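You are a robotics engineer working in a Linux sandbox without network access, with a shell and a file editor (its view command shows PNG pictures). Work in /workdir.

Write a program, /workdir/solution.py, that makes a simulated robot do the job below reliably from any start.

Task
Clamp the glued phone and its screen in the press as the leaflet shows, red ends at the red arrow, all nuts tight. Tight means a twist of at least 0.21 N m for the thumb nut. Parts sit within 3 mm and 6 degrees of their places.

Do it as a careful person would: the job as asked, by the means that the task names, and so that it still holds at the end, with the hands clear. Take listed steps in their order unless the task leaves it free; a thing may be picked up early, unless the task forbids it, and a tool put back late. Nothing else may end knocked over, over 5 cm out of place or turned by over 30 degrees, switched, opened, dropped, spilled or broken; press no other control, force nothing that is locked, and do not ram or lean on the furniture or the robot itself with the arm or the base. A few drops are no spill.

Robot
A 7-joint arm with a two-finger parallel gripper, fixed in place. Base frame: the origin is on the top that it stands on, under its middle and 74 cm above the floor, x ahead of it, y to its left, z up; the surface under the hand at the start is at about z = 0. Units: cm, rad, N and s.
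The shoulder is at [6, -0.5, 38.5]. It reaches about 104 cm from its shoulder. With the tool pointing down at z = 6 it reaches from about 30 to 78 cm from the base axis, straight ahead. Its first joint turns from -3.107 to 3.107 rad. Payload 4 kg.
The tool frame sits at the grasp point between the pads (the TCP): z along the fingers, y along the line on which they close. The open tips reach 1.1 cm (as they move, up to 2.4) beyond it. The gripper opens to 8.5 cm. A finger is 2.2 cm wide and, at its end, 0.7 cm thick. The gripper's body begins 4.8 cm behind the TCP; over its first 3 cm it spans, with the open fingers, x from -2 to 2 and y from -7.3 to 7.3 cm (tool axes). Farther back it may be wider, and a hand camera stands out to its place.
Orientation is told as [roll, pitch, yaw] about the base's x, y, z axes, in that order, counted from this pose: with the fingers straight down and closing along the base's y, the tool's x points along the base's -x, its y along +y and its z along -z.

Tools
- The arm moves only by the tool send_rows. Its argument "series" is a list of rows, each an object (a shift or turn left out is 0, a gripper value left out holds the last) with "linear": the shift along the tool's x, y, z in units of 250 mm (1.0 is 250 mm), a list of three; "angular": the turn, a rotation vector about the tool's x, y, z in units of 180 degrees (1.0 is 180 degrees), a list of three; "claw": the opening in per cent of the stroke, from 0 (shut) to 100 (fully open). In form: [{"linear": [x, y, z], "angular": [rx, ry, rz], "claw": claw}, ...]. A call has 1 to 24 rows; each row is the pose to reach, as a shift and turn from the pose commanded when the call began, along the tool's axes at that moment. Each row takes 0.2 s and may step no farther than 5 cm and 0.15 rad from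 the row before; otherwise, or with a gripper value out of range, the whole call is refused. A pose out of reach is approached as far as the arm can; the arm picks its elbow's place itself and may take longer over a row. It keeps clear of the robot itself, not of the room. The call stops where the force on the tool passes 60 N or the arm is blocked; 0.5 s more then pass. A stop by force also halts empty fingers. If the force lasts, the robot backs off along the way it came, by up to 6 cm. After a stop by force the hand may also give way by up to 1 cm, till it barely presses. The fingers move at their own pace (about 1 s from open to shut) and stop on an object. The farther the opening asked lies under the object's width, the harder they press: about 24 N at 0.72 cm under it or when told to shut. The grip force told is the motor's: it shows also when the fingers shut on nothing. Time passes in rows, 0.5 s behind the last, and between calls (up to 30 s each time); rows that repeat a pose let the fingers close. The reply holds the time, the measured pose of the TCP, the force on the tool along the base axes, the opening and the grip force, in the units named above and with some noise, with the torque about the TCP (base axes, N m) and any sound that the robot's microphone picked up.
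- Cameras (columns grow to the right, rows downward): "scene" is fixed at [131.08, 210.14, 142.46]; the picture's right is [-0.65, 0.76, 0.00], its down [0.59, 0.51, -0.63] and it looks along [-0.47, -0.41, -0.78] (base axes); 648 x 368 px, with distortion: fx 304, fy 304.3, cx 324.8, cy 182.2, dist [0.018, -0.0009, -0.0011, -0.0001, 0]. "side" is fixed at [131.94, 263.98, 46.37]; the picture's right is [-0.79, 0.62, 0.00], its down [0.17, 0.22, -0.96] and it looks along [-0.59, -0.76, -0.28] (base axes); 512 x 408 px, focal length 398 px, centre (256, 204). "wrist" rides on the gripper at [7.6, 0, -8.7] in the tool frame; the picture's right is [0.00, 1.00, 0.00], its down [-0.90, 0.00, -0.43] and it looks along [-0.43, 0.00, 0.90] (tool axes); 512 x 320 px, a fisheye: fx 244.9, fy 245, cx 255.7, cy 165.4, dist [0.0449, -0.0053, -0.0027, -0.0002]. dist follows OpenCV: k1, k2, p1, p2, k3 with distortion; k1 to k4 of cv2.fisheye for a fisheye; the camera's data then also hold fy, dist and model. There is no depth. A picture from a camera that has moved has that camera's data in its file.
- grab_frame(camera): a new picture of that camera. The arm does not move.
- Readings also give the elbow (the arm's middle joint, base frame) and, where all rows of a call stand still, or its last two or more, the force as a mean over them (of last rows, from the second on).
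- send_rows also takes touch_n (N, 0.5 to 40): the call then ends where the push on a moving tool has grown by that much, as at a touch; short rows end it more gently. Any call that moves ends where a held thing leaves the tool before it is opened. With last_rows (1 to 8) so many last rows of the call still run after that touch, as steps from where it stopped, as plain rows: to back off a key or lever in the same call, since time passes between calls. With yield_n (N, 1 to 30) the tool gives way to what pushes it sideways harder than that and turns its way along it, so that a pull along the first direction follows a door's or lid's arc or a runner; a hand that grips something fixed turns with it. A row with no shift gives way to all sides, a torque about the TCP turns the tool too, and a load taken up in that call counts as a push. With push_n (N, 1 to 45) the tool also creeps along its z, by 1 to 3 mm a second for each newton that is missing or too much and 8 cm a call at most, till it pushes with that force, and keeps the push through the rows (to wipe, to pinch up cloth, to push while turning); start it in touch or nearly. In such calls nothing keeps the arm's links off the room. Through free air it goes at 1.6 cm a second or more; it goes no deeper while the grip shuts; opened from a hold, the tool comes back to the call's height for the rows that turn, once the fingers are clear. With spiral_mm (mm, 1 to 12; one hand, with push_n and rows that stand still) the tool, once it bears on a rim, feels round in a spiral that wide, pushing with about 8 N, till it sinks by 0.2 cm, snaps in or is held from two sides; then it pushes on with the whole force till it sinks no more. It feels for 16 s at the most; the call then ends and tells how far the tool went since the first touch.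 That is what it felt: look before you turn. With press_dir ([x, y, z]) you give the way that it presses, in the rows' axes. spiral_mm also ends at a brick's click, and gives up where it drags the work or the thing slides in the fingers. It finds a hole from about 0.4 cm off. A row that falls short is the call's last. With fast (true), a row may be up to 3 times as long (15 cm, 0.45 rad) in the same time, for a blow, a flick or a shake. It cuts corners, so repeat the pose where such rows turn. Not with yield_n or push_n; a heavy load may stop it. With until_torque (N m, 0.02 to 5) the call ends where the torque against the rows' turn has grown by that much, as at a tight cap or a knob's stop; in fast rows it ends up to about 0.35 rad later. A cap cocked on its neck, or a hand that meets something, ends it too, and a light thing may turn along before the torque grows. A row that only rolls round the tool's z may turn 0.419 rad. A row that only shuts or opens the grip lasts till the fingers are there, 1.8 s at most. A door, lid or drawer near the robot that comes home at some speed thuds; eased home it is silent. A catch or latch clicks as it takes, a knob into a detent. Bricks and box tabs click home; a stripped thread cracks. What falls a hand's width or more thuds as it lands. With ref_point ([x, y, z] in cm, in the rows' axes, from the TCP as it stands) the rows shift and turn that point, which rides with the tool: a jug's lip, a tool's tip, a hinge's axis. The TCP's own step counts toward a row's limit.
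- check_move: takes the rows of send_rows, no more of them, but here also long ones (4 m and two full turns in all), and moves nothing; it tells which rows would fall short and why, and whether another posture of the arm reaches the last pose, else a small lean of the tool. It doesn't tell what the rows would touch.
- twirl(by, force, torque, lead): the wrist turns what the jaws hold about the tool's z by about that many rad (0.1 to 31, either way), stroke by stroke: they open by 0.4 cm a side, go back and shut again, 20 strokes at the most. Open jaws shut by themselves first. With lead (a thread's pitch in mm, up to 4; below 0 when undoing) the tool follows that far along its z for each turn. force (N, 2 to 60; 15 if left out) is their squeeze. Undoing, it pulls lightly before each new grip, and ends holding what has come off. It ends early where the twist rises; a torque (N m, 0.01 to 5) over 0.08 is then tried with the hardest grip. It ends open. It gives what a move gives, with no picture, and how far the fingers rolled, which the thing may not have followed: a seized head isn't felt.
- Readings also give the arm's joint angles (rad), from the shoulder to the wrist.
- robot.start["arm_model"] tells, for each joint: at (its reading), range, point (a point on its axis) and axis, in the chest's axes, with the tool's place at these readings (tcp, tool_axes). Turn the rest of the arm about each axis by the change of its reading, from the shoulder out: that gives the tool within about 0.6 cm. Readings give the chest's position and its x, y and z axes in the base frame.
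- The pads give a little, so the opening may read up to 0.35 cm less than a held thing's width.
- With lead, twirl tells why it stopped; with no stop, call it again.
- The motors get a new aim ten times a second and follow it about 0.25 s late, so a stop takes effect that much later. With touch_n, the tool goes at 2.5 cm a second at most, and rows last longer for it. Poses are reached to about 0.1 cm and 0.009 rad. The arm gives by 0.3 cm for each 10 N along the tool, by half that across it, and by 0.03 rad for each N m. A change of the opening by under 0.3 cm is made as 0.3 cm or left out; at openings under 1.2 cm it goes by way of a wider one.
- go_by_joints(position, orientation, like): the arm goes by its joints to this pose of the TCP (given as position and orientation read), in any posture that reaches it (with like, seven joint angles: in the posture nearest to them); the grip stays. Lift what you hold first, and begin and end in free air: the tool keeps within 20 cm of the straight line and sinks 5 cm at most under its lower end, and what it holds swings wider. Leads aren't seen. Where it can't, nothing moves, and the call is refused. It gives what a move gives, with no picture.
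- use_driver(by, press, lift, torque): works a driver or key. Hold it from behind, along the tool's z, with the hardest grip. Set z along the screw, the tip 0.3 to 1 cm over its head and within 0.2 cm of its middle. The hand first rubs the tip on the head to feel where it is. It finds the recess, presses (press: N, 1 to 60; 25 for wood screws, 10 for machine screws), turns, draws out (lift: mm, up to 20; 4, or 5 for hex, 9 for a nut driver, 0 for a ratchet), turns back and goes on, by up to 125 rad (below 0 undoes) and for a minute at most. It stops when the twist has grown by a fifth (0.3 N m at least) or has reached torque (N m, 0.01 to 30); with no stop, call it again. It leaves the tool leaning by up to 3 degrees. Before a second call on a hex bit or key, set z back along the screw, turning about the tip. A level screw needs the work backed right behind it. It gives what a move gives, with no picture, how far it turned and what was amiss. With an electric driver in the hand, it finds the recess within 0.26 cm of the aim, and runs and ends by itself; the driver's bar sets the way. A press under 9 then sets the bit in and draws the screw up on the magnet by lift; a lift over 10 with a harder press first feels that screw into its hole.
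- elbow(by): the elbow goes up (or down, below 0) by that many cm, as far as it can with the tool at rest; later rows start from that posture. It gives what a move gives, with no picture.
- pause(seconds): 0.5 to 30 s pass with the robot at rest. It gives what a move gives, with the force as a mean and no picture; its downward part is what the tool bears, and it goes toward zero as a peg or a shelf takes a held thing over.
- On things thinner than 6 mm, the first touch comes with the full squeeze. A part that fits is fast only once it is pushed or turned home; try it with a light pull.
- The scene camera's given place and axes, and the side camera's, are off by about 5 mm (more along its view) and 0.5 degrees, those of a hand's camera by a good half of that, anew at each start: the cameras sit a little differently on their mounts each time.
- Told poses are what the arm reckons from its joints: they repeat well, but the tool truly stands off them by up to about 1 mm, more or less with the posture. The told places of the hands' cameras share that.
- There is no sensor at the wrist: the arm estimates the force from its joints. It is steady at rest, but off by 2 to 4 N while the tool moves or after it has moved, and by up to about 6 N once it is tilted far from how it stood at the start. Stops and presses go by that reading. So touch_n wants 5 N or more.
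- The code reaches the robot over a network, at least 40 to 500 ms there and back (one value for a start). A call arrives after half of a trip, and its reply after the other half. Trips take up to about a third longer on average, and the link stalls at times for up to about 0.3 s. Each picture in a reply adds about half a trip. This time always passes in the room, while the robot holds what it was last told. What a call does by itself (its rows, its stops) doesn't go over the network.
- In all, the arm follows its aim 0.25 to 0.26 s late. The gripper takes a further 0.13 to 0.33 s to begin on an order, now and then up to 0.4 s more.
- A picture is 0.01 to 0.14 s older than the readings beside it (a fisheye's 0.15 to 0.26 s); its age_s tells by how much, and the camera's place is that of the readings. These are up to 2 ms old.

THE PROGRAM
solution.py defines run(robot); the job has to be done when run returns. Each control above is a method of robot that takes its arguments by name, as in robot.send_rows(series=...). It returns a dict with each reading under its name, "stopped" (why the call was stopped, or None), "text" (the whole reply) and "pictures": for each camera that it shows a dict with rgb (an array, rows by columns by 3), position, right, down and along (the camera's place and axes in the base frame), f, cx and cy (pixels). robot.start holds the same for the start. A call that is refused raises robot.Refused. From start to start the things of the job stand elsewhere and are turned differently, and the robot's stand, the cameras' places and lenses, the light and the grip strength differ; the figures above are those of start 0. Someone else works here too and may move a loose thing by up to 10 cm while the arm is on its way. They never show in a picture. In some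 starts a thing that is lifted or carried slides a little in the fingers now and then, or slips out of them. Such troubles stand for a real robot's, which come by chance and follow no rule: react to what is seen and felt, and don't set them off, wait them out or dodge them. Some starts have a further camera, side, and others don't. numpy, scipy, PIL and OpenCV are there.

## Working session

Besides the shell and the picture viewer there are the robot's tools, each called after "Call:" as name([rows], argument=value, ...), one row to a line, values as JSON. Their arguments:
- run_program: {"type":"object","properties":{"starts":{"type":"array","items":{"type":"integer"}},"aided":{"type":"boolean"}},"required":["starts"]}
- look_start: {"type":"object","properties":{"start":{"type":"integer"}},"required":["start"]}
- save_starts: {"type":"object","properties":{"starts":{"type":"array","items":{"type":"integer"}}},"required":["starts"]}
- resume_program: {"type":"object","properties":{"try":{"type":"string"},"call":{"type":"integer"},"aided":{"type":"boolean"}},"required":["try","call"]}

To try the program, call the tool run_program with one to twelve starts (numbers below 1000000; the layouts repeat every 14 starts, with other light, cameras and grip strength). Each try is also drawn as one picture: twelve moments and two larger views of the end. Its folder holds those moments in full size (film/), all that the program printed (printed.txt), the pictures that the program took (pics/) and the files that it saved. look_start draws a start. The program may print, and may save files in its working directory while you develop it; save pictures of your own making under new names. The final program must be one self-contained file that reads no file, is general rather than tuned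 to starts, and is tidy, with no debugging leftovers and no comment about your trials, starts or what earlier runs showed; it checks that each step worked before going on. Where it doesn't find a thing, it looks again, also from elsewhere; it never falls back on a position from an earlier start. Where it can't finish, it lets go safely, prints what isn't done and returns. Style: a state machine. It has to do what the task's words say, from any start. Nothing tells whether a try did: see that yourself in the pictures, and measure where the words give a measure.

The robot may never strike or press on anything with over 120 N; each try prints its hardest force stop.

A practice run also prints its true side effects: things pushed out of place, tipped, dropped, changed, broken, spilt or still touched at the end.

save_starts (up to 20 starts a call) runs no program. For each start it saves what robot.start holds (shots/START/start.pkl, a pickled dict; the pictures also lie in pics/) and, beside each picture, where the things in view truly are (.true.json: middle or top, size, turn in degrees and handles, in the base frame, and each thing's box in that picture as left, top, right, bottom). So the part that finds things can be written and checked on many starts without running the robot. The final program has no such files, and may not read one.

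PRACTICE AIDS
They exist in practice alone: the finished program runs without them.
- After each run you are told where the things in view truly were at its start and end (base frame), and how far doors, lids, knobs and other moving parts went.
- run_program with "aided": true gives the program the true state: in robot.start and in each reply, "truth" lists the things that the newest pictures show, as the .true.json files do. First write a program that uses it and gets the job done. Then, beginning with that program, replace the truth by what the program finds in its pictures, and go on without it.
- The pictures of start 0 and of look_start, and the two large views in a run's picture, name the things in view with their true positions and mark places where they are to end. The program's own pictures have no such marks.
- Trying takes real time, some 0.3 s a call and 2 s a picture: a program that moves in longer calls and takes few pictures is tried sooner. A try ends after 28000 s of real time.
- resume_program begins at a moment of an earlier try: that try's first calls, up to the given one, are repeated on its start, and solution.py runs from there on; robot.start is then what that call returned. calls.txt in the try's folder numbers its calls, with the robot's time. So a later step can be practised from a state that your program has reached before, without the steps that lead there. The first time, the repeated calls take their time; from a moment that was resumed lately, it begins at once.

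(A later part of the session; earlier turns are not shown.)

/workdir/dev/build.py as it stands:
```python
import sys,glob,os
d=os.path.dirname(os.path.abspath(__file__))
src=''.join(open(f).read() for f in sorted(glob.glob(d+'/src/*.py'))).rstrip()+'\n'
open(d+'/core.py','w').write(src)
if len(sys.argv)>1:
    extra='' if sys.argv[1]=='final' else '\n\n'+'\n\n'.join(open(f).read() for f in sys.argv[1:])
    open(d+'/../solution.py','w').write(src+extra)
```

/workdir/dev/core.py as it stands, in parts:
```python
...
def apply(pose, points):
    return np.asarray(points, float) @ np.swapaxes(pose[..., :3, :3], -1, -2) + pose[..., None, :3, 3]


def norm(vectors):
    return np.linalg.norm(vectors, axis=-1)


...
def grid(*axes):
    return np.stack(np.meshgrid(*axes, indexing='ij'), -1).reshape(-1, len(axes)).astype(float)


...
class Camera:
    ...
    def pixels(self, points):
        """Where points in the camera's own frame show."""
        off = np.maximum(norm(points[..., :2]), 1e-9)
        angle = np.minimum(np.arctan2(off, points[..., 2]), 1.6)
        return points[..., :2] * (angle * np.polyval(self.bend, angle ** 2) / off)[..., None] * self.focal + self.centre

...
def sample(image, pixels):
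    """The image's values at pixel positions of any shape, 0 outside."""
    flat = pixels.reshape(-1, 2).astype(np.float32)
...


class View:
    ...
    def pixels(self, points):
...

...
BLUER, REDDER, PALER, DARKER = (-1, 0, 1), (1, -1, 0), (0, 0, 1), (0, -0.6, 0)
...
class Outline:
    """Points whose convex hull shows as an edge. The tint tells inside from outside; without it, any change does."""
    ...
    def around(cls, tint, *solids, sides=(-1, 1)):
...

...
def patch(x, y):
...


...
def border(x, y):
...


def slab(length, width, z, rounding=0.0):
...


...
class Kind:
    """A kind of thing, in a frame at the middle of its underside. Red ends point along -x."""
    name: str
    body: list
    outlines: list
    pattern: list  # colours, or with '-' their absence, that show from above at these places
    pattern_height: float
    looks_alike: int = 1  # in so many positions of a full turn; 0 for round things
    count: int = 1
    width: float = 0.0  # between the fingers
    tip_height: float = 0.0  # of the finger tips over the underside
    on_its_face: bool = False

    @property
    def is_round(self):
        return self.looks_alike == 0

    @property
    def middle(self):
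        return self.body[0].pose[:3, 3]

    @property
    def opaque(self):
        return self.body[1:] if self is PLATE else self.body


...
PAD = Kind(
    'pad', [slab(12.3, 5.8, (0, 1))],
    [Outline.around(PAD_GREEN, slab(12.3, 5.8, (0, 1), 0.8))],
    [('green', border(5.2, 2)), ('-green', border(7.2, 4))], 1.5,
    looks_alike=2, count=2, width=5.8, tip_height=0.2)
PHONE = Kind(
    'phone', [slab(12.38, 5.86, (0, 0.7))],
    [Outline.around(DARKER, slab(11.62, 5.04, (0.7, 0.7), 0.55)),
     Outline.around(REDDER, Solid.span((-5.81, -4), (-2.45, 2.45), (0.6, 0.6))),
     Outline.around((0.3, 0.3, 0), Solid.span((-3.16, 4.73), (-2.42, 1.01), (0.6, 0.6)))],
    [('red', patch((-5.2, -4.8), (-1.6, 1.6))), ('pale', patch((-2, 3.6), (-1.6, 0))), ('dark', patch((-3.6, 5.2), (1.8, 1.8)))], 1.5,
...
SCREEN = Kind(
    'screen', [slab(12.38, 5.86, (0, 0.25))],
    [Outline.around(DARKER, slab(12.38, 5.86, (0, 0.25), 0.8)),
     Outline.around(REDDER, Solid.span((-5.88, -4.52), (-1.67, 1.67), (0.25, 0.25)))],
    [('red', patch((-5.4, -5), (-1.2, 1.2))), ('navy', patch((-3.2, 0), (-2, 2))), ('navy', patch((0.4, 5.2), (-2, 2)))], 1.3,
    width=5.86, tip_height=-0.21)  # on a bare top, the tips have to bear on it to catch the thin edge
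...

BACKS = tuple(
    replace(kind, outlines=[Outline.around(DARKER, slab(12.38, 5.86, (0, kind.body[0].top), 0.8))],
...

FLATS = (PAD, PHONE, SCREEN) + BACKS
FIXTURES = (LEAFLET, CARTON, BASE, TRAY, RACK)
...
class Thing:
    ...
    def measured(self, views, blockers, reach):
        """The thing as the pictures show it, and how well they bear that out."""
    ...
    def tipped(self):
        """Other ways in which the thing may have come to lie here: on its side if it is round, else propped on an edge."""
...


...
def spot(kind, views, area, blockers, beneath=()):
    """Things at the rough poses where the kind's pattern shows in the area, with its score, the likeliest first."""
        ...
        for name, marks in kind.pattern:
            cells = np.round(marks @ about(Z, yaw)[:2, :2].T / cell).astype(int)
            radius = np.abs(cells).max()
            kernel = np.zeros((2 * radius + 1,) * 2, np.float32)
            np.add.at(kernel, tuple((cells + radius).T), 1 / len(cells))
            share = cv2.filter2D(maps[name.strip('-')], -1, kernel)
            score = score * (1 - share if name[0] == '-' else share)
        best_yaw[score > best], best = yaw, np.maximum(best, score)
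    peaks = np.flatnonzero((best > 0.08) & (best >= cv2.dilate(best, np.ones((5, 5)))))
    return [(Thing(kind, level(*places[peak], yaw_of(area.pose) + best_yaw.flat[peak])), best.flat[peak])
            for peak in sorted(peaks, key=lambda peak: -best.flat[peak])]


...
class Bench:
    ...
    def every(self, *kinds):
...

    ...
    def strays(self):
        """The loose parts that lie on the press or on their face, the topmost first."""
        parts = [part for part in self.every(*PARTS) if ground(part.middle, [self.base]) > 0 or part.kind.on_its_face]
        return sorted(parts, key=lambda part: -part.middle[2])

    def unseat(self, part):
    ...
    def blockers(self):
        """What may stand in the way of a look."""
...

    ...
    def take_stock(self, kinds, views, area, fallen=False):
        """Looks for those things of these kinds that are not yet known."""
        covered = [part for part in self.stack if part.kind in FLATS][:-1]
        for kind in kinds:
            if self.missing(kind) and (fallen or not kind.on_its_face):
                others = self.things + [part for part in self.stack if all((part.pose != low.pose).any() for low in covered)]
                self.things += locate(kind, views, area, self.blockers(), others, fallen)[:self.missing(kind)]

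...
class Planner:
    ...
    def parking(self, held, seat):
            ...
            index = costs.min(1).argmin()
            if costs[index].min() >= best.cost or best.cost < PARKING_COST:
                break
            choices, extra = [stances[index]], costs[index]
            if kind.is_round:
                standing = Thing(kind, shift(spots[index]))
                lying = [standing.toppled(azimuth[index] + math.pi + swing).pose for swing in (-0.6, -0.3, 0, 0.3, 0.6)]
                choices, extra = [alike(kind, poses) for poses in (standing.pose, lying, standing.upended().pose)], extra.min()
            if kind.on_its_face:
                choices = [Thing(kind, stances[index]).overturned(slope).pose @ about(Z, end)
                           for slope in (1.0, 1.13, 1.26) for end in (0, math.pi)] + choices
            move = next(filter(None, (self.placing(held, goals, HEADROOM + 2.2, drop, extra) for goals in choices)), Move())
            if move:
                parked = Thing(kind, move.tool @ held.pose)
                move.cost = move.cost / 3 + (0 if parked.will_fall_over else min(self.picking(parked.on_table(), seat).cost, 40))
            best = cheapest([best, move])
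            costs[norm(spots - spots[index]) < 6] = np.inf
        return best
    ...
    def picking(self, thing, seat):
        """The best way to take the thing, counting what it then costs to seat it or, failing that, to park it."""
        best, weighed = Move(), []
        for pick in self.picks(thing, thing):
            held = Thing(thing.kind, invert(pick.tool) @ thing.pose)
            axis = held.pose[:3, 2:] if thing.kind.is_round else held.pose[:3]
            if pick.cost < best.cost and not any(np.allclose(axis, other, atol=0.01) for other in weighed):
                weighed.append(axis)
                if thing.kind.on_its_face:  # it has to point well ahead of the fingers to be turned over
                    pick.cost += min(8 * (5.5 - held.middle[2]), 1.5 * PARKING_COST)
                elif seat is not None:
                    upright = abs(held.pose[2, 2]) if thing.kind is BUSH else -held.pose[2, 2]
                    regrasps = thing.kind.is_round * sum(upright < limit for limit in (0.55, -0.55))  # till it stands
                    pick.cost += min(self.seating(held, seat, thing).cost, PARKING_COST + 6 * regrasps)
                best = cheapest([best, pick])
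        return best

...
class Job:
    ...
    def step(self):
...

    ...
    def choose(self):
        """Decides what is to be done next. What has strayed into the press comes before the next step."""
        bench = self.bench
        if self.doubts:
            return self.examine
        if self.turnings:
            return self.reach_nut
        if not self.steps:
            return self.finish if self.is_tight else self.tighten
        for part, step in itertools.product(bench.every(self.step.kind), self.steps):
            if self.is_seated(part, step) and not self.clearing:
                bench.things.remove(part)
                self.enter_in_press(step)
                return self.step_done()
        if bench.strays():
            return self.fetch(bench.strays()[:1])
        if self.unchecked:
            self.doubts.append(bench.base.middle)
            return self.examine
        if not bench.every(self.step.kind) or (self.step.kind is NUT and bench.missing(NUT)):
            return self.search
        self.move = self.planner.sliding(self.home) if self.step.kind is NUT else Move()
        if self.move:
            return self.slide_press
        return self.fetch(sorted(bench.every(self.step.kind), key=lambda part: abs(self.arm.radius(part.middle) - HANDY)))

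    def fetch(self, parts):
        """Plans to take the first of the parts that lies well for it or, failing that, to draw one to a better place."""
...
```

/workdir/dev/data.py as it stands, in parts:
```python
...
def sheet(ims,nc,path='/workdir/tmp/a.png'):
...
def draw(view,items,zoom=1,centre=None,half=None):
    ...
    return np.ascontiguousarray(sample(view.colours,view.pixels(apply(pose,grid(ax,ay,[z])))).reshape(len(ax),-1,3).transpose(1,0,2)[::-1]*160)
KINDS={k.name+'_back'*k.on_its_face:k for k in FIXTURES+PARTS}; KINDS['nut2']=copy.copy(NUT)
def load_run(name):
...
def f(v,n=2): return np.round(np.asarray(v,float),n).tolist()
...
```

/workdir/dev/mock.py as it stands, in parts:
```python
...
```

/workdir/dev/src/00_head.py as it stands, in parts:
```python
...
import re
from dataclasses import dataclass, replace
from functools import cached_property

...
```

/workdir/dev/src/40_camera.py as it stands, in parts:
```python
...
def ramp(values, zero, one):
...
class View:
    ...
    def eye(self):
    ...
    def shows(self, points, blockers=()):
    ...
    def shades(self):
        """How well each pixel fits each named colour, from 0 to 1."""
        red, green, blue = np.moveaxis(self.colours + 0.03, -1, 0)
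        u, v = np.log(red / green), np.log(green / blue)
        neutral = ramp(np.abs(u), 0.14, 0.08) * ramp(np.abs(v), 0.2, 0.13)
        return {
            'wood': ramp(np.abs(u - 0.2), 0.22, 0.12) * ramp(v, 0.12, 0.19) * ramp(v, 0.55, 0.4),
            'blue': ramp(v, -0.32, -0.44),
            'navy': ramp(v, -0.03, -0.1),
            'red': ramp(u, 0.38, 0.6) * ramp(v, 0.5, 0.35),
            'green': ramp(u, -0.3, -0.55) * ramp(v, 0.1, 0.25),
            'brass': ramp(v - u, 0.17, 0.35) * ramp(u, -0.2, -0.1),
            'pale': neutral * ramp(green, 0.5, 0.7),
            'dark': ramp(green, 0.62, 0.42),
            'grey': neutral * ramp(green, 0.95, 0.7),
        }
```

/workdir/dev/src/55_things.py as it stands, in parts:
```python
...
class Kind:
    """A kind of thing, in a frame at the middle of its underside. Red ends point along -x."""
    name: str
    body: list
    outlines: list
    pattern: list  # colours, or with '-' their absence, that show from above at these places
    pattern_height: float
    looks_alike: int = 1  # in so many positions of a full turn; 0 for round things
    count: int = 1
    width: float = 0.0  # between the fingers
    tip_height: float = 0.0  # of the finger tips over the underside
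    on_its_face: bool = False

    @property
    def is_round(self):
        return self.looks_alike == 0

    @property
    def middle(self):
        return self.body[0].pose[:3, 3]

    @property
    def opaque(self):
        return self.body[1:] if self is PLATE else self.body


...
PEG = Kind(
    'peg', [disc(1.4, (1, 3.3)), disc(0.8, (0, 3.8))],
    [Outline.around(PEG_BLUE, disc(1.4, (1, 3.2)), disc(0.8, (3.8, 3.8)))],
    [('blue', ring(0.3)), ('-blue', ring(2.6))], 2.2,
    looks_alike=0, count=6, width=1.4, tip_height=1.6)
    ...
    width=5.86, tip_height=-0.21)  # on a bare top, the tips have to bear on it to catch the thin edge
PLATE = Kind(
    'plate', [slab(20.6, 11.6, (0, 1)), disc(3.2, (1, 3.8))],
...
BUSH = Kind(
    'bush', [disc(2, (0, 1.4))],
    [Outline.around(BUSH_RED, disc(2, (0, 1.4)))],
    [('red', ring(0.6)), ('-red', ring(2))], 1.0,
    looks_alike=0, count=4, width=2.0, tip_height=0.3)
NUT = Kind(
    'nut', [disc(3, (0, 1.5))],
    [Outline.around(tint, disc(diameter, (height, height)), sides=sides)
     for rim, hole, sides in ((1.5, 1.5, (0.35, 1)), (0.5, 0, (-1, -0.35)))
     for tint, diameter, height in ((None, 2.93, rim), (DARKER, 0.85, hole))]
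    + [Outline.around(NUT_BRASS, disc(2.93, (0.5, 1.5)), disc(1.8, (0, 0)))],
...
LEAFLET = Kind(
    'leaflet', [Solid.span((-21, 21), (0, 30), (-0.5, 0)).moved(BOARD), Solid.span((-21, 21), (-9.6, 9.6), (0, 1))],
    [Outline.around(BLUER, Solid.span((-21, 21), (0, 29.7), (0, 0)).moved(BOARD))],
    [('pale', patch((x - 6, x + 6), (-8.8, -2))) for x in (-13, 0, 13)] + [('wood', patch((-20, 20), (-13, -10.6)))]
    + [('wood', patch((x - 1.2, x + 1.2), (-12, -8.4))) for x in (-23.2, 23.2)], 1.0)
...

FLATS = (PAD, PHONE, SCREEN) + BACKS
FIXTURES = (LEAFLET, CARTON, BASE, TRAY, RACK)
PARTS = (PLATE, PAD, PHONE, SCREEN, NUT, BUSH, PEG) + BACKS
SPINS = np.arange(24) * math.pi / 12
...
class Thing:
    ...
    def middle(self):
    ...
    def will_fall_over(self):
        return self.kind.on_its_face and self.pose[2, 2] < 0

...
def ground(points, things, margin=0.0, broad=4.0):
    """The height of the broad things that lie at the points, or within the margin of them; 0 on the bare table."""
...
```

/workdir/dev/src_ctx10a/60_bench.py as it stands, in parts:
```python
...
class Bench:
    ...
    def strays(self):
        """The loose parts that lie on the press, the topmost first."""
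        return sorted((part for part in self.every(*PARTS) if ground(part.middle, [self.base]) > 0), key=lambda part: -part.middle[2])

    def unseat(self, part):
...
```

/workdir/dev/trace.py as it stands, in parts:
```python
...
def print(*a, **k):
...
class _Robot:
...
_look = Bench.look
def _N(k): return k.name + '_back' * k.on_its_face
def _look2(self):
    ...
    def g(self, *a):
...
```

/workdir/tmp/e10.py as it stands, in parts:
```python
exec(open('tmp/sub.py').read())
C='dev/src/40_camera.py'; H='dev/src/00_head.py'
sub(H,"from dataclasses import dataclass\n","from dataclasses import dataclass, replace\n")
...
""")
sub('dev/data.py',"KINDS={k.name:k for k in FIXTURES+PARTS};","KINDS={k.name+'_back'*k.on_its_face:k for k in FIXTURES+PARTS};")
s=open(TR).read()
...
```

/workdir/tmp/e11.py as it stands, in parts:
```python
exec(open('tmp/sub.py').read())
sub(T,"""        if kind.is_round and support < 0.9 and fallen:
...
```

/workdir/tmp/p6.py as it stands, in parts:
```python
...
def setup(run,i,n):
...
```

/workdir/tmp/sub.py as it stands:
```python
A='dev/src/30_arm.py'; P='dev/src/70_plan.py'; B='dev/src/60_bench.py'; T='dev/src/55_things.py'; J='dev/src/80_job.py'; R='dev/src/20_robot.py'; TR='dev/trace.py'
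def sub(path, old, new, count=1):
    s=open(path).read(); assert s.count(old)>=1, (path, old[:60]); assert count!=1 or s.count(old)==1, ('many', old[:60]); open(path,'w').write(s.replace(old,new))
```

View /workdir/tmp/a.png

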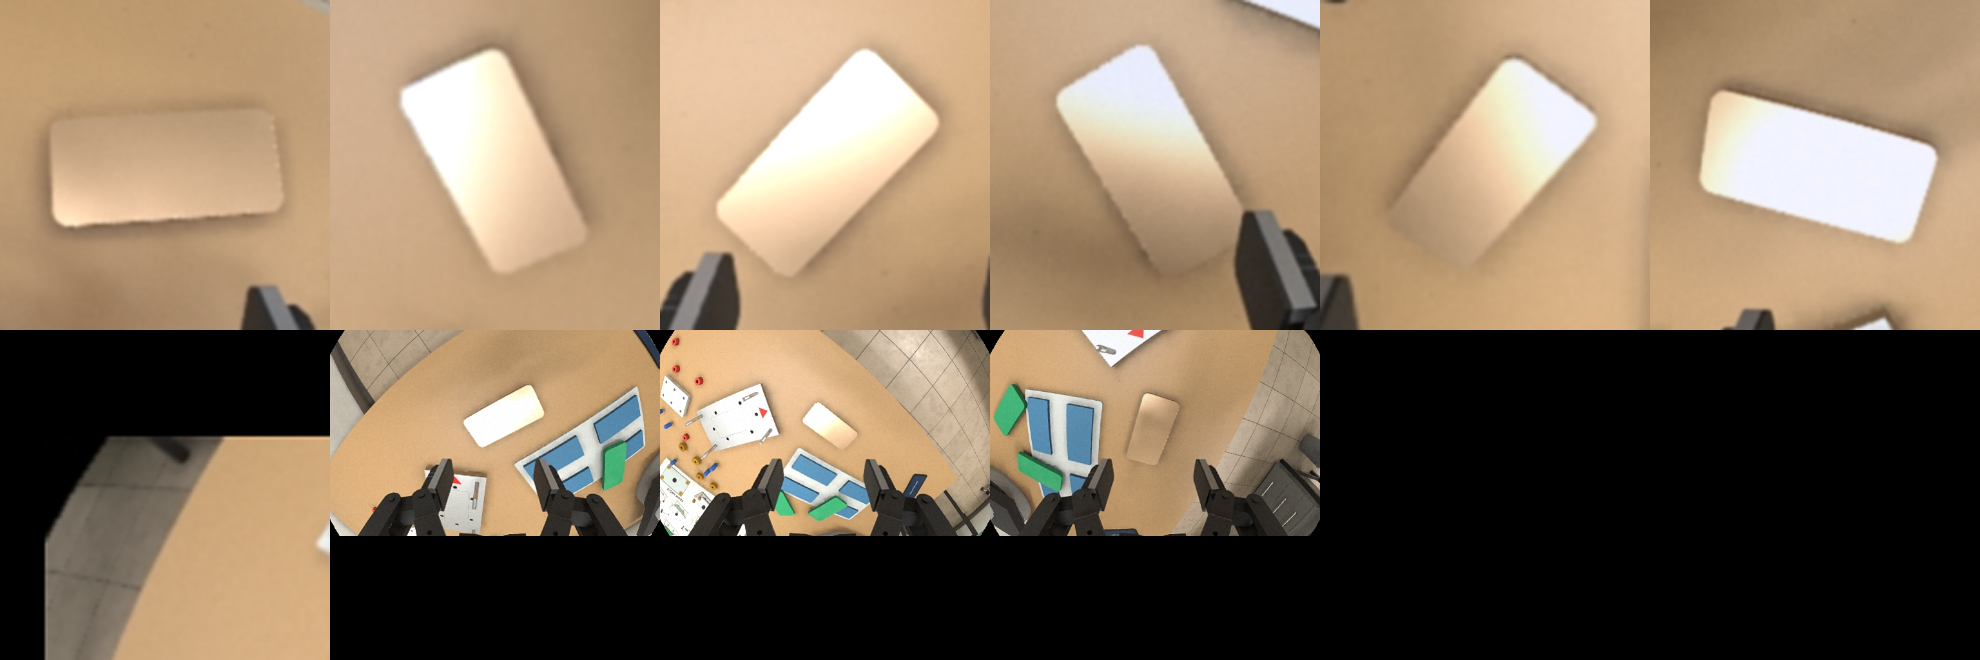

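```bash
cd /workdir && cat > tmp/e12.py <<'EOF'
exec(open('tmp/sub.py').read())
C='dev/src/40_camera.py'
s=open(T).read(); i=s.index('BACKS = tuple('); j=s.index('FLATS = (PAD')
s=s[:i]+'''
def back_of(kind, tint, colour):
    """The kind as it shows when it has fallen on its face."""
    pattern = [(colour, patch((x - 1.6, x + 1.6), (-2, 2))) for x in (-3.8, 0, 3.8)] + [('-' + colour, border(7.2, 4))]
    outline = Outline.around(tint, slab(12.38, 5.86, (0, kind.body[0].top), 0.8))
    return replace(kind, outlines=[outline], pattern=pattern, looks_alike=2, on_its_face=True)


BACKS = (back_of(SCREEN, DARKER, 'grey'), back_of(PHONE, PALER, 'glossy'))
'''+s[j:]
open(T,'w').write(s)
sub(C,"""            'grey': neutral * ramp(green, 0.95, 0.7),
""","""            'grey': neutral * ramp(green, 0.95, 0.7),
            'glossy': ramp(v, 0.29, 0.21) * ramp(green, 0.6, 0.9) * ramp(u, -0.1, -0.03) * ramp(u, 0.35, 0.25),
""")
EOF
python3 tmp/e12.py; python3 dev/build.py dev/trace.py; cat > tmp/q26.py <<'EOF'
import sys; sys.path.insert(0,'tmp')
from p6 import *
ims=[]
for run,sets,n in (('028_start80',None,10),('028_start81',None,11),('028_start83',None,13)):
    cam,V=load_run(run)
    ex=[i for i,v in enumerate(V) if v.state=='examine']; se=[i for i,v in enumerate(V) if v.state=='search']
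    for name,ids,kind in (('scr',ex[:3],BACKS[0]),('scr front',ex[3:6],BACKS[0]),('ph',ex[-3:],BACKS[1]),('ph s1',se[:8],BACKS[1]),('ph s2',se[8:],BACKS[1]),('scr s2',se[8:],BACKS[0])):
        _,_,b,arm,pl=setup(run,ids[0],n); vs=[V[i] for i in ids]
        out=[]
        for rough,s in spot(kind,vs,b.table,b.blockers(),b.things)[:4]:
            near = sorted(vs, key=lambda view: norm(view.eye[:3, 3] - rough.middle) + 200 * ~view.shows(rough.middle, b.blockers()))[:4]
            t,sup=rough.measured(near,b.blockers(),1.5); sup2=max(g.measured(near,b.blockers(),1.5)[1] for g in rough.tipped())
            out.append(f'{f(t.middle,0)} {s:.2f}/{sup:.2f}/{sup2:.2f}')
        print(run,name,*out)
    v=V[ex[-1]]; ims+=[V[i].shades['glossy']*255 for i in ex[-3:]]
sheet(ims,3)
EOF
./py tmp/q26.py
```

```text
028_start80 scr [43.0, 68.0, 1.0] 0.71/0.00/0.00 [23.0, 57.0, 1.0] 0.61/0.00/0.00 [22.0, 58.0, 1.0] 0.58/0.10/0.09 [23.0, 61.0, 1.0] 0.55/0.00/0.00
028_start80 scr front [43.0, 68.0, 1.0] 0.72/0.00/0.00 [23.0, 57.0, 1.0] 0.60/0.00/0.00 [22.0, 58.0, 2.0] 0.58/0.09/0.09 [23.0, 61.0, 1.0] 0.52/0.00/0.00
028_start80 ph [54.0, 38.0, 2.0] 0.72/0.29/0.29 [68.0, 39.0, 1.0] 0.70/0.21/0.43 [66.0, 39.0, 1.0] 0.67/0.15/0.24 [53.0, 23.0, 1.0] 0.67/0.64/0.59
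028_start80 ph s1 [89.0, 62.0, 9.0] 0.65/0.56/0.49 [20.0, 64.0, 1.0] 0.64/0.35/0.40 [86.0, 63.0, 9.0] 0.59/0.79/0.73 [77.0, 64.0, 10.0] 0.54/0.60/0.58
028_start80 ph s2 [103.0, 53.0, 0.0] 0.71/0.00/0.15 [103.0, 59.0, 0.0] 0.70/0.00/0.00 [20.0, 64.0, 1.0] 0.68/0.56/0.52 [104.0, 23.0, 1.0] 0.64/0.14/0.16
028_start80 scr s2 [48.0, 67.0, 1.0] 0.65/0.00/0.19 [78.0, 75.0, 0.0] 0.58/0.00/0.00 [24.0, 57.0, 1.0] 0.56/0.00/0.00 [23.0, 59.0, 1.0] 0.52/0.00/0.00
028_start81 scr [57.0, 52.0, 0.0] 0.41/0.87/0.87 [93.0, 76.0, 1.0] 0.39/0.42/0.47
028_start81 scr front [93.0, 76.0, 1.0] 0.37/0.44/0.70
028_start81 ph [44.0, 11.0, 2.0] 0.60/0.57/0.50 [77.0, 30.0, 0.0] 0.49/0.32/0.53 [49.0, 11.0, 1.0] 0.48/0.42/0.47 [55.0, 16.0, 2.0] 0.46/0.53/0.54
028_start81 ph s1 [84.0, 83.0, 0.0] 0.73/0.00/0.00 [80.0, 87.0, 0.0] 0.68/0.00/0.21 [38.0, -51.0, 9.0] 0.67/0.62/0.60 [77.0, 90.0, 0.0] 0.66/0.00/0.00
028_start81 ph s2 [125.0, 44.0, 1.0] 0.81/0.51/0.53 [129.0, 39.0, 1.0] 0.72/0.39/0.38 [128.0, 41.0, 1.0] 0.72/0.38/0.40 [134.0, 34.0, 1.0] 0.69/0.27/0.26
028_start81 scr s2 [62.0, -23.0, 1.0] 0.30/0.00/0.00 [66.0, -25.0, 1.0] 0.23/0.00/0.00 [106.0, 62.0, 1.0] 0.12/0.46/0.60 [104.0, 65.0, 1.0] 0.09/0.37/0.43
028_start83 scr [2.0, -32.0, 0.0] 0.51/0.88/0.88
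028_start83 scr front
028_start83 ph [77.0, -22.0, 2.0] 0.76/0.89/0.97 [61.0, -22.0, 2.0] 0.64/0.45/0.48 [65.0, 6.0, 0.0] 0.60/0.00/0.90 [57.0, -22.0, 1.0] 0.48/0.45/0.53
028_start83 ph s1 [127.0, -23.0, 0.0] 0.70/0.00/0.36 [113.0, 17.0, 9.0] 0.70/0.53/0.77 [110.0, 17.0, 10.0] 0.66/0.50/0.72 [100.0, 16.0, 10.0] 0.65/0.45/0.64
028_start83 ph s2 [127.0, -14.0, 1.0] 0.70/0.13/0.33 [127.0, -1.0, 1.0] 0.70/0.12/0.44 [127.0, -21.0, 1.0] 0.70/0.15/0.34 [127.0, -28.0, 1.0] 0.70/0.15/0.32
028_start83 scr s2 [38.0, 17.0, 1.0] 0.63/0.00/0.00
```

View /workdir/tmp/a.png

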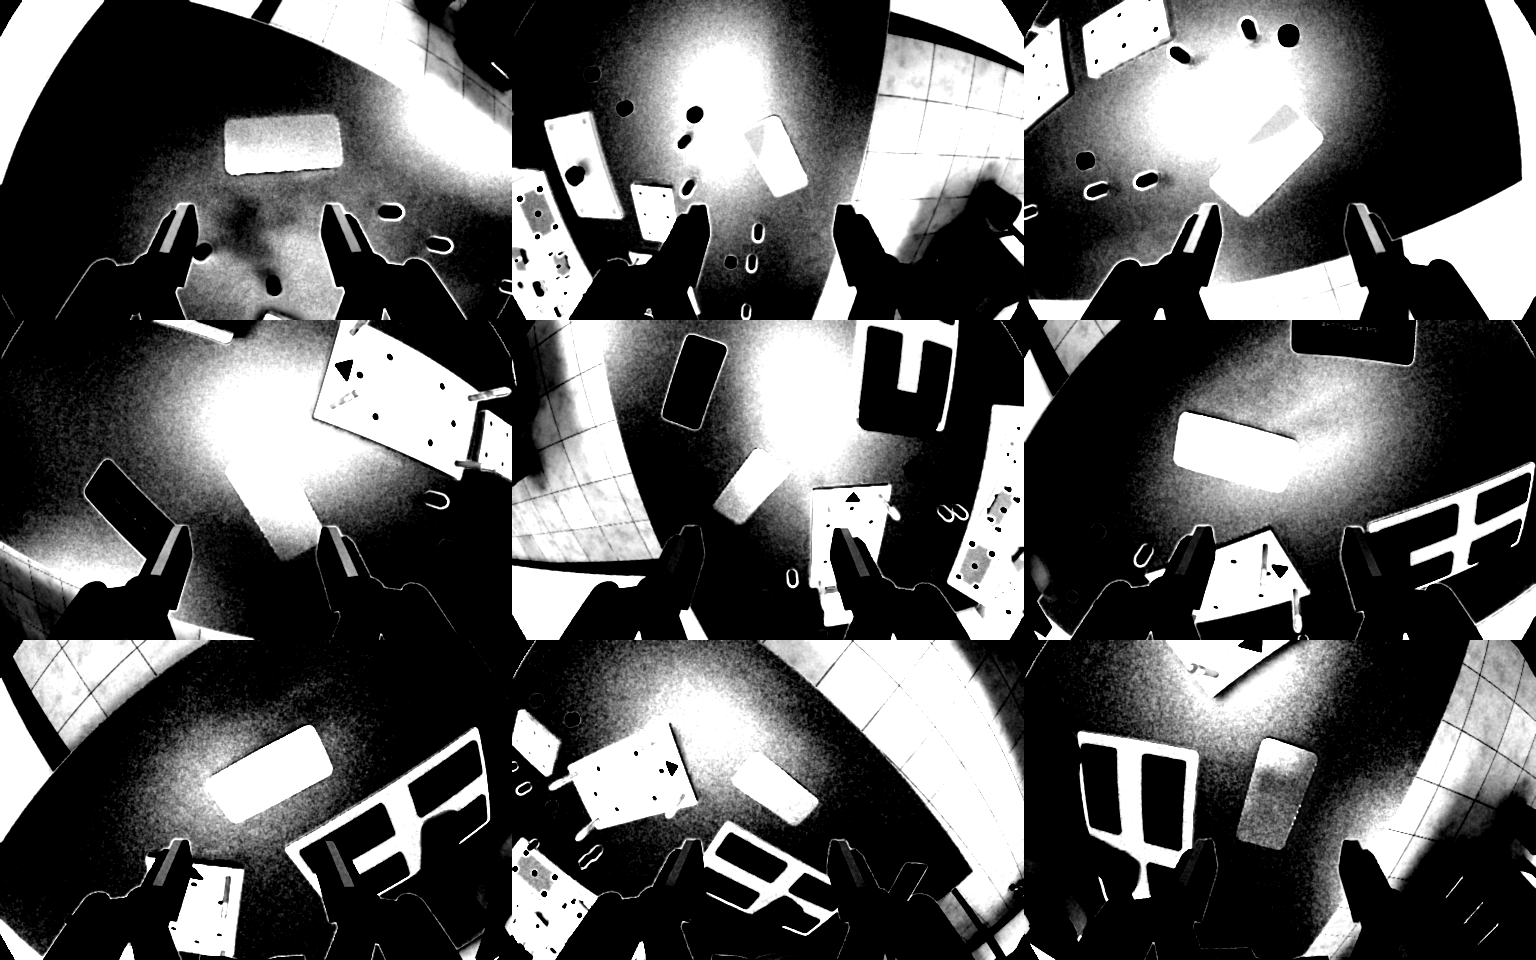

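```bash
cd /workdir && cat > tmp/e13.py <<'EOF'
exec(open('tmp/sub.py').read())
C='dev/src/40_camera.py'; H='dev/src/00_head.py'
s=open(T).read(); i=s.index('\ndef back_of('); j=s.index('FLATS = (PAD')
s=s[:i]+s[j:]
open(T,'w').write(s)
sub(H,"from dataclasses import dataclass, replace\n","from dataclasses import dataclass\n")
sub(T,"    on_its_face: bool = False\n","")
sub(T,"""PLATE = Kind(""","""SCREEN_BACK = Kind(  # the screen when it has fallen on its face
    'screen', SCREEN.body, SCREEN.outlines[:1],
    [('grey', patch((x - 1.6, x + 1.6), (-2, 2))) for x in (-3.8, 0, 3.8)]
    + [('-grey', patch((-5.2, 5.2), (y, y))) for y in (-4, 4)] + [('-grey', patch((x, x), (-2, 2))) for x in (-7.2, 7.2)], 1.0,
    looks_alike=2, width=SCREEN.width, tip_height=SCREEN.tip_height)
PLATE = Kind(""")
sub(T,"FLATS = (PAD, PHONE, SCREEN) + BACKS","FLATS = (PAD, PHONE, SCREEN, SCREEN_BACK)")
sub(T,"PARTS = (PLATE, PAD, PHONE, SCREEN, NUT, BUSH, PEG) + BACKS","PARTS = (PLATE, *FLATS, NUT, BUSH, PEG)")
sub(T,"return self.kind.on_its_face and self.pose[2, 2] < 0","return self.kind is SCREEN_BACK and self.pose[2, 2] < 0")
sub(C,"""            'glossy': ramp(v, 0.29, 0.21) * ramp(green, 0.6, 0.9) * ramp(u, -0.1, -0.03) * ramp(u, 0.35, 0.25),
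""","")
sub(B,"""        \"\"\"The loose parts that lie on the press or on their face, the topmost first.\"\"\"
        parts = [part for part in self.every(*PARTS) if ground(part.middle, [self.base]) > 0 or part.kind.on_its_face]
        return sorted(parts, key=lambda part: -part.middle[2])
""","""        \"\"\"The loose parts that lie on the press, the topmost first.\"\"\"
        return sorted((part for part in self.every(*PARTS) if ground(part.middle, [self.base]) > 0), key=lambda part: -part.middle[2])
""")
sub(B,"(fallen or not kind.on_its_face)","(fallen or kind is not SCREEN_BACK)")
sub(P,"            if kind.on_its_face:\n","            if kind is SCREEN_BACK:\n")
sub(P,"if thing.kind.on_its_face:  #","if thing.kind is SCREEN_BACK:  #")
sub(J,"""        if not bench.every(self.step.kind) or""","""        if self.step.kind is SCREEN and bench.every(SCREEN_BACK):
            return self.fetch(bench.every(SCREEN_BACK))
        if not bench.every(self.step.kind) or""")
sub('dev/data.py',"k.name+'_back'*k.on_its_face","k.name+'_back'*(k is SCREEN_BACK)")
sub(TR,"'_back' * k.on_its_face","'_back' * (k is SCREEN_BACK)")
EOF
python3 tmp/e13.py; python3 dev/build.py dev/trace.py; sed -n '/^LEAFLET = /,/^SPINS/p' dev/src/55_things.py; cat > tmp/q26.py <<'EOF'
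import sys; sys.path.insert(0,'tmp')
from p6 import *
KINDS['phone_back']=PHONE
for run,sets,n in (('028_start80',None,10),('028_start81',None,11),('028_start83',None,13),('027_start73',None,3)):
    cam,V=load_run(run)
    ex=[i for i,v in enumerate(V) if v.state=='examine']; se=[i for i,v in enumerate(V) if v.state=='search']
    for name,ids in (('back',ex[:3] if n!=3 else [84,85,86]),('front',ex[3:6]),('none',ex[-3:]),('s1',se[:8]),('s2',se[8:16])):
        _,_,b,arm,pl=setup(run,ids[0],n); vs=[V[i] for i in ids]
        out=[]
        for rough,s in [(r,s) for r,s in spot(SCREEN_BACK,vs,b.table,b.blockers(),b.things+b.stack) if ground(r.middle,b.every(LEAFLET),.5)==0][:5]:
            near = sorted(vs, key=lambda view: norm(view.eye[:3, 3] - rough.middle) + 200 * ~view.shows(rough.middle, b.blockers()))[:4]
            t,sup=rough.measured(near,b.blockers(),1.5); sup2=max(g.measured(near,b.blockers(),1.5)[1] for g in rough.tipped())
            out.append(f'{f(t.middle,0)} {s:.2f}/{sup:.2f}/{sup2:.2f}')
        print(run,name,*out)
EOF
./py tmp/q26.py
```

```text
LEAFLET = Kind(
    'leaflet', [Solid.span((-21, 21), (0, 30), (-0.5, 0)).moved(BOARD), Solid.span((-21, 21), (-9.6, 9.6), (0, 1))],
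    [Outline.around(BLUER, Solid.span((-21, 21), (0, 29.7), (0, 0)).moved(BOARD))],
    [('pale', patch((x - 6, x + 6), (-8.8, -2))) for x in (-13, 0, 13)] + [('wood', patch((-20, 20), (-13, -10.6)))]
    + [('wood', patch((x - 1.2, x + 1.2), (-12, -8.4))) for x in (-23.2, 23.2)], 1.0)


FLATS = (PAD, PHONE, SCREEN, SCREEN_BACK)
FIXTURES = (LEAFLET, CARTON, BASE, TRAY, RACK)
PARTS = (PLATE, *FLATS, NUT, BUSH, PEG)
SPINS = np.arange(24) * math.pi / 12
028_start80 back [-3.0, 59.0, 0.0] 0.26/0.80/0.80
028_start80 front
028_start80 none
028_start80 s1 [58.0, 74.0, -0.0] 0.13/0.06/0.12 [103.0, 66.0, 0.0] 0.12/0.00/0.00 [75.0, 75.0, 0.0] 0.12/0.00/0.00 [63.0, 75.0, 0.0] 0.08/0.00/0.00
028_start80 s2 [78.0, 75.0, 0.0] 0.19/0.00/0.00 [88.0, 75.0, 0.0] 0.15/0.00/0.00 [83.0, 75.0, 0.0] 0.13/0.00/0.00 [84.0, 75.0, 0.0] 0.13/0.00/0.00 [85.0, 75.0, 0.0] 0.13/0.00/0.00
028_start81 back [57.0, 52.0, 0.0] 0.42/0.87/0.87 [93.0, 75.0, 1.0] 0.15/0.45/0.48
028_start81 front [93.0, 76.0, 1.0] 0.14/0.46/0.65
028_start81 none
028_start81 s1
028_start81 s2
028_start83 back [2.0, -32.0, 0.0] 0.53/0.88/0.88
028_start83 front
028_start83 none
028_start83 s1
028_start83 s2
027_start73 back [30.0, 43.0, 0.0] 0.77/0.47/0.66 [77.0, 42.0, 1.0] 0.12/0.21/0.26
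027_start73 front
027_start73 none [30.0, 43.0, 0.0] 0.77/0.47/0.66 [77.0, 42.0, 1.0] 0.12/0.21/0.26
027_start73 s1 [30.0, 43.0, 1.0] 0.36/0.64/0.63
027_start73 s2 [30.0, 43.0, 0.0] 0.31/0.54/0.54
```

```bash
cd /workdir && cat > tmp/q27.py <<'EOF'
import sys; sys.path.insert(0,'tmp')
from p6 import *
KINDS['phone_back']=PHONE; ims=[]
for s in (80,81,83):
    cam,V=load_run(f'028_start{s}')
    ex=[i for i,v in enumerate(V) if v.state=='examine'][:3]
    t=[t for t in V[ex[-1]+1].things if t.kind is SCREEN_BACK][0]
    for i in ex:
        v=V[i]; ims.append(draw(v,[],220,t.middle,9))
        P=apply(t.pose,grid((-4,0,4),(0,),[0.25])); print(f(sample(v.colours,v.pixels(P))),f(sample(v.shades['grey'],v.pixels(P))))
sheet(ims,9)
EOF
./py tmp/q27.py
```

```text
[[1.48, 1.5, 1.58], [0.16, 0.16, 0.18], [0.25, 0.26, 0.27]] [0.0, 1.0, 1.0]
[[1.8, 1.87, 1.99], [0.4, 0.41, 0.43], [0.21, 0.21, 0.23]] [0.0, 1.0, 1.0]
[[1.84, 1.92, 2.05], [0.49, 0.5, 0.52], [0.25, 0.25, 0.27]] [0.0, 1.0, 1.0]
[[0.47, 0.48, 0.49], [1.17, 1.19, 1.22], [1.52, 1.53, 1.61]] [1.0, 0.0, 0.0]
[[0.23, 0.23, 0.24], [0.23, 0.23, 0.25], [0.3, 0.3, 0.31]] [1.0, 1.0, 1.0]
[[0.22, 0.23, 0.23], [0.22, 0.23, 0.24], [0.23, 0.23, 0.24]] [1.0, 1.0, 1.0]
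[[0.26, 0.26, 0.26], [0.44, 0.44, 0.44], [1.38, 1.39, 1.43]] [1.0, 1.0, 0.0]
[[1.35, 1.36, 1.4], [0.39, 0.4, 0.41], [0.27, 0.27, 0.28]] [0.0, 1.0, 1.0]
[[0.24, 0.23, 0.24], [0.24, 0.25, 0.25], [0.25, 0.26, 0.26]] [1.0, 1.0, 1.0]
```

View /workdir/tmp/a.png

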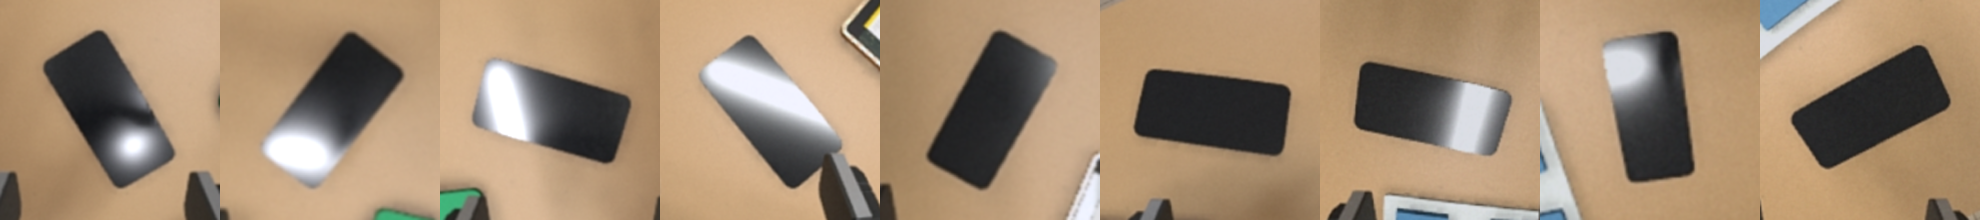

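```bash
cd /workdir && cat > tmp/e14.py <<'EOF'
exec(open('tmp/sub.py').read())
sub(T,"""    [('grey', patch((x - 1.6, x + 1.6), (-2, 2))) for x in (-3.8, 0, 3.8)]
""","""    [('grey', patch((-5.2, 5.2), (-2, 2)))] + [('-red', patch((x, x), (-1.2, 1.2))) for x in (-5.2, 5.2)]
""")
sub(T,"""    looks_alike=2, width=SCREEN.width, tip_height=SCREEN.tip_height)""","""    looks_alike=2, width=SCREEN.width, tip_height=SCREEN.tip_height, least_score=0.35)""")
sub(T,"""    tip_height: float = 0.0  # of the finger tips over the underside
""","""    tip_height: float = 0.0  # of the finger tips over the underside
    least_score: float = 0.08  # of its pattern, for a place to be worth measuring
""")
sub(T,"(best > 0.08)","(best > kind.least_score)")
EOF
python3 tmp/e14.py; python3 dev/build.py dev/trace.py; ./py tmp/q26.py
```

```text
028_start80 back [-3.0, 59.0, 0.0] 0.74/0.80/0.80 [-1.0, 63.0, 0.0] 0.64/0.46/0.46 [10.0, 74.0, 0.0] 0.40/0.00/0.00 [13.0, 74.0, 0.0] 0.40/0.00/0.07 [15.0, 74.0, 0.0] 0.39/0.05/0.05
028_start80 front [10.0, 74.0, 0.0] 0.40/0.00/0.00 [13.0, 74.0, 0.0] 0.40/0.04/0.06 [-7.0, 74.0, 0.0] 0.38/0.02/0.02 [-9.0, 74.0, 0.0] 0.38/0.02/0.02 [-6.0, 74.0, 0.0] 0.38/0.02/0.03
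028_start80 none [60.0, 37.0, 1.0] 0.44/0.19/0.19
028_start80 s1 [102.0, 67.0, 0.0] 0.43/0.00/0.00 [77.0, 74.0, 0.0] 0.37/0.00/0.00 [60.0, 75.0, 0.0] 0.35/0.00/0.00
028_start80 s2 [78.0, 75.0, 0.0] 0.43/0.00/0.00 [86.0, 75.0, 0.0] 0.40/0.00/0.00 [83.0, 75.0, 0.0] 0.40/0.00/0.00 [84.0, 75.0, 0.0] 0.40/0.00/0.00 [75.0, 74.0, 0.0] 0.37/0.00/0.00
028_start81 back [57.0, 52.0, 0.0] 0.75/0.87/0.87 [93.0, 75.0, 1.0] 0.49/0.42/0.48
028_start81 front [93.0, 75.0, 1.0] 0.49/0.39/0.52
028_start81 none
028_start81 s1
028_start81 s2
028_start83 back [2.0, -32.0, 0.0] 0.82/0.88/0.88
028_start83 front
028_start83 none
028_start83 s1
028_start83 s2
027_start73 back [30.0, 43.0, 0.0] 0.92/0.47/0.66 [77.0, 42.0, 1.0] 0.46/0.22/0.24 [73.0, 43.0, 2.0] 0.41/0.18/0.22 [33.0, 42.0, -0.0] 0.40/0.12/0.13 [3.0, 12.0, 0.0] 0.37/0.00/0.00
027_start73 front
027_start73 none [30.0, 43.0, 0.0] 0.92/0.47/0.66 [77.0, 42.0, 1.0] 0.46/0.22/0.24 [73.0, 43.0, 2.0] 0.41/0.18/0.22 [33.0, 42.0, -0.0] 0.40/0.12/0.13 [3.0, 12.0, 0.0] 0.37/0.00/0.00
027_start73 s1 [30.0, 43.0, 1.0] 0.71/0.65/0.66
027_start73 s2 [30.0, 43.0, 0.0] 0.68/0.54/0.54 [52.0, 72.0, -0.0] 0.37/0.14/0.22
```

```bash
cd /workdir && sed -i 's/least_score=0.35/least_score=0.55/' dev/src/55_things.py && python3 dev/build.py dev/trace.py
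grep -h AFTER_SETBACK runs/027_start*/log.txt | sed 's/.*s) //' | sort | uniq -c | sort -rn; cat tmp/ctx; tmp/ctx 027_start74 "no way to take" 22 22 | cut -c1-200
```

```text
      5 the held thing left the tool; the commanded pose is now the measured one
      4 there is no way to take the nut
      2 stopped in row 9: the held thing left the tool; the commanded pose is now the measured one
      2 stopped in row 6: the held thing left the tool; the commanded pose is now the measured one
      1 there is no way to take the screen
      1 the phone has left the fingers
      1 the peg is not where it was
      1 the peg does not show in its seat
      1 the pad is not where it was
      1 the hand met something on its way
      1 the fingers missed the screen
      1 the bush is not where it was
      1 stopped in row 8: the held thing left the tool; the commanded pose is now the measured one
      1 stopped in row 5: the held thing left the tool; the commanded pose is now the measured one
      1 stopped in row 4: the held thing left the tool; the commanded pose is now the measured one
      1 stopped in row 2: the held thing left the tool; the commanded pose is now the measured one
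      1 stopped in row 12: the held thing left the tool; the commanded pose is now the measured one
#!/bin/sh
# ctx RUN pattern before after [nth] : log around a match
L=$(grep -n "$2" /workdir/runs/$1/log.txt | sed -n "${5:-1}p" | cut -d: -f1)
sed -n "$((L-$3)),$((L+$4))p" /workdir/runs/$1/log.txt | sed -e 's/; the commanded.*//' -e 's/send_rows//' -e 's/the force on the tool changed by as much as was asked/TOUCH/' -e "s/'touch_n': /t/" -e 's/, /,/g' -e 's/-0\.0\([],]\)/0\1/g' -e 's/\.0\([],]\)/\1/g' -e 's/ ([0-9]*s)//; s/ left [0-9]*//; s/ t [0-9]* \[/ [/' | cut -c1-${W:-170}
  #323   [42.18,37.34,12.97] F [0,2,0] g 25.7 op 5.92 
CARRY #323 phone
  fit phone v71x1 s=0.86 d=[0.02,0.08,0.18] r=[0.8,-0.8,0.1] z=11.16 err [0,0.13,0.21] yaw 0.5 tilt 1.1/0
  move cost 0.4 at [31.1,18.5,4.2] lean 1 q [-0.1,0.9,-1,2.3,1.3,0.8,2.1] 
SEAT #328 phone
  fit phone v72x1 s=0.97 d=[0.04,0.05,-0.01] r=[0.3,0,-0.2] z=9.75 err [-0.12,-0.04,0.2] yaw 0.1 tilt 0.2/1
  fit base v72x1 s=0.97 d=[0.02,-0.04,-0.02] r=[0,0,-0.1] z=-0.08 err [-0.09,0,-0.08] yaw 0.2 tilt 0.0/0
  #331  {t10} [31.1,18.45,6.92] F [1,0,1] g 26.0 op 5.92 
  fit phone v73x1 s=0.97 d=[-0.01,0.01,0.04] r=[0.1,0.1,0] z=5.15 err [-0.05,-0.06,0.2] yaw 0.1 tilt 0.3/1
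  fit base v73x1 s=0.88 d=[0.01,0,0] r=[0,0,0] z=-0.08 err [-0.08,0,-0.08] yaw 0.2 tilt 0.0/0
  #334  {t10} [31.1,18.42,6.45] F [1,0,2] g 25.5 op 5.92 
  #335  {t10} [31.05,18.46,4.41] F [1,2,3] g 25.9 op 5.92 stopped in row 16: TOUCH
  fit phone v74x1 s=0.96 d=[-0.02,-0.02,-0.01] r=[-0.7,0.5,0.2] z=2.59 err [-0.13,-0.05,0.14] yaw -0.4 tilt 0.8/0
  #338  {'claw': 79} [31.05,18.45,4.4] F [1,1,2] g 0.1 op 6.84 
  #339   [31.02,18.37,11.62] F [1,1,2] g 0.0 op 6.84 
CONFIRM #339 phone
  fit base v75x1 s=0.88 d=[-0.01,0.03,0.02] r=[0,0,0.1] z=-0.06 err [-0.09,0.03,-0.06] yaw 0.3 tilt 0.0/0
  fit phone v75x1 s=1.00 d=[0,0.07,0.26] r=[-0.9,1.1,0.4] z=2.59 err [-0.08,0.01,0.14] yaw -0.3 tilt 1.4/0
  fit phone v75x1 s=1.00 d=[0.06,0.08,0.01] r=[0,0,0] z=2.35 err [-0.03,0.08,-0.1] yaw -0.3 tilt 0.0/0
CHOOSE #341 phone
  move cost 0.4 at [31.1,18.5,4.2] lean 1 q [-0.1,0.9,-1,2.3,1.3,0.8,2.1] 
CHOOSE #341 screen
AFTER_SETBACK #341 screen there is no way to take the screen
RECOVER #341 screen
CHOOSE #341 screen
EXAMINE #341 screen
  things []
  missing {} walls 2 seated 8 
CHOOSE #353 screen
  move cost 0.7 at [-4.7,24.1,4.1] lean 24 q [1.4,0.8,-0.6,2,0.4,0.9,-0.7] pull [-4.5,0,0]
DRAG #353 screen
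  #354  {'claw': 0} [2.06,27.99,13.87] F [-1,1,2] g 20.8 op 0.0 
  fit screen v79x1 s=0.93 d=[-0.05,-0.02,-0.01] r=[0,0.1,0] z=1.16 err [-0.03,-0.01,0.01] yaw 0.0 tilt 0.1/0
  fit screen v79x1 s=0.93 d=[0,0.01,0] r=[0,0,0] z=1.17 err [-0.04,0,0.02] yaw 0.0 tilt 0.0/0
  fit screen v79x1 s=0.92 d=[0,-0.01,-0.02] r=[0.2,0,0] z=1.15 err [-0.04,-0.01,0] yaw 0.0 tilt 0.2/0
  fit screen v79x1 s=0.93 d=[0,0.01,0] r=[0,0,0] z=1.17 err [-0.04,0,0.02] yaw 0.0 tilt 0.0/0
  #359  {t10} [-4.76,24.13,5.09] F [1,1,3] g 21.4 op 0.0 
  #360  {t5} [-4.74,24.24,4.07] F [0,1,5] g 15.7 op 0.0 stopped in row 10: TOUCH
  #361  {'push_n': 7} [-4.79,24.22,4.06] F [0,1,6] g 16.0 op 0.0 
  #362  {'push_n': 7} [-9.22,24.19,4.05] F [2,1,7] g 15.7 op 0.0 
  #363   [-9.3,24.17,4.92] F [0,2,4] g 20.9 op 0.0 
  #364   [-9.14,26.36,14.82] F [1,1,2] g 21.4 op 0.0 
CHOOSE #364 screen
  move cost 0.7 at [-4.7,24.1,4.1] lean 24 q [1.4,0.8,-0.6,2,0.4,0.9,-0.7] pull [-4.5,0,0]
EXAMINE #364 screen
```

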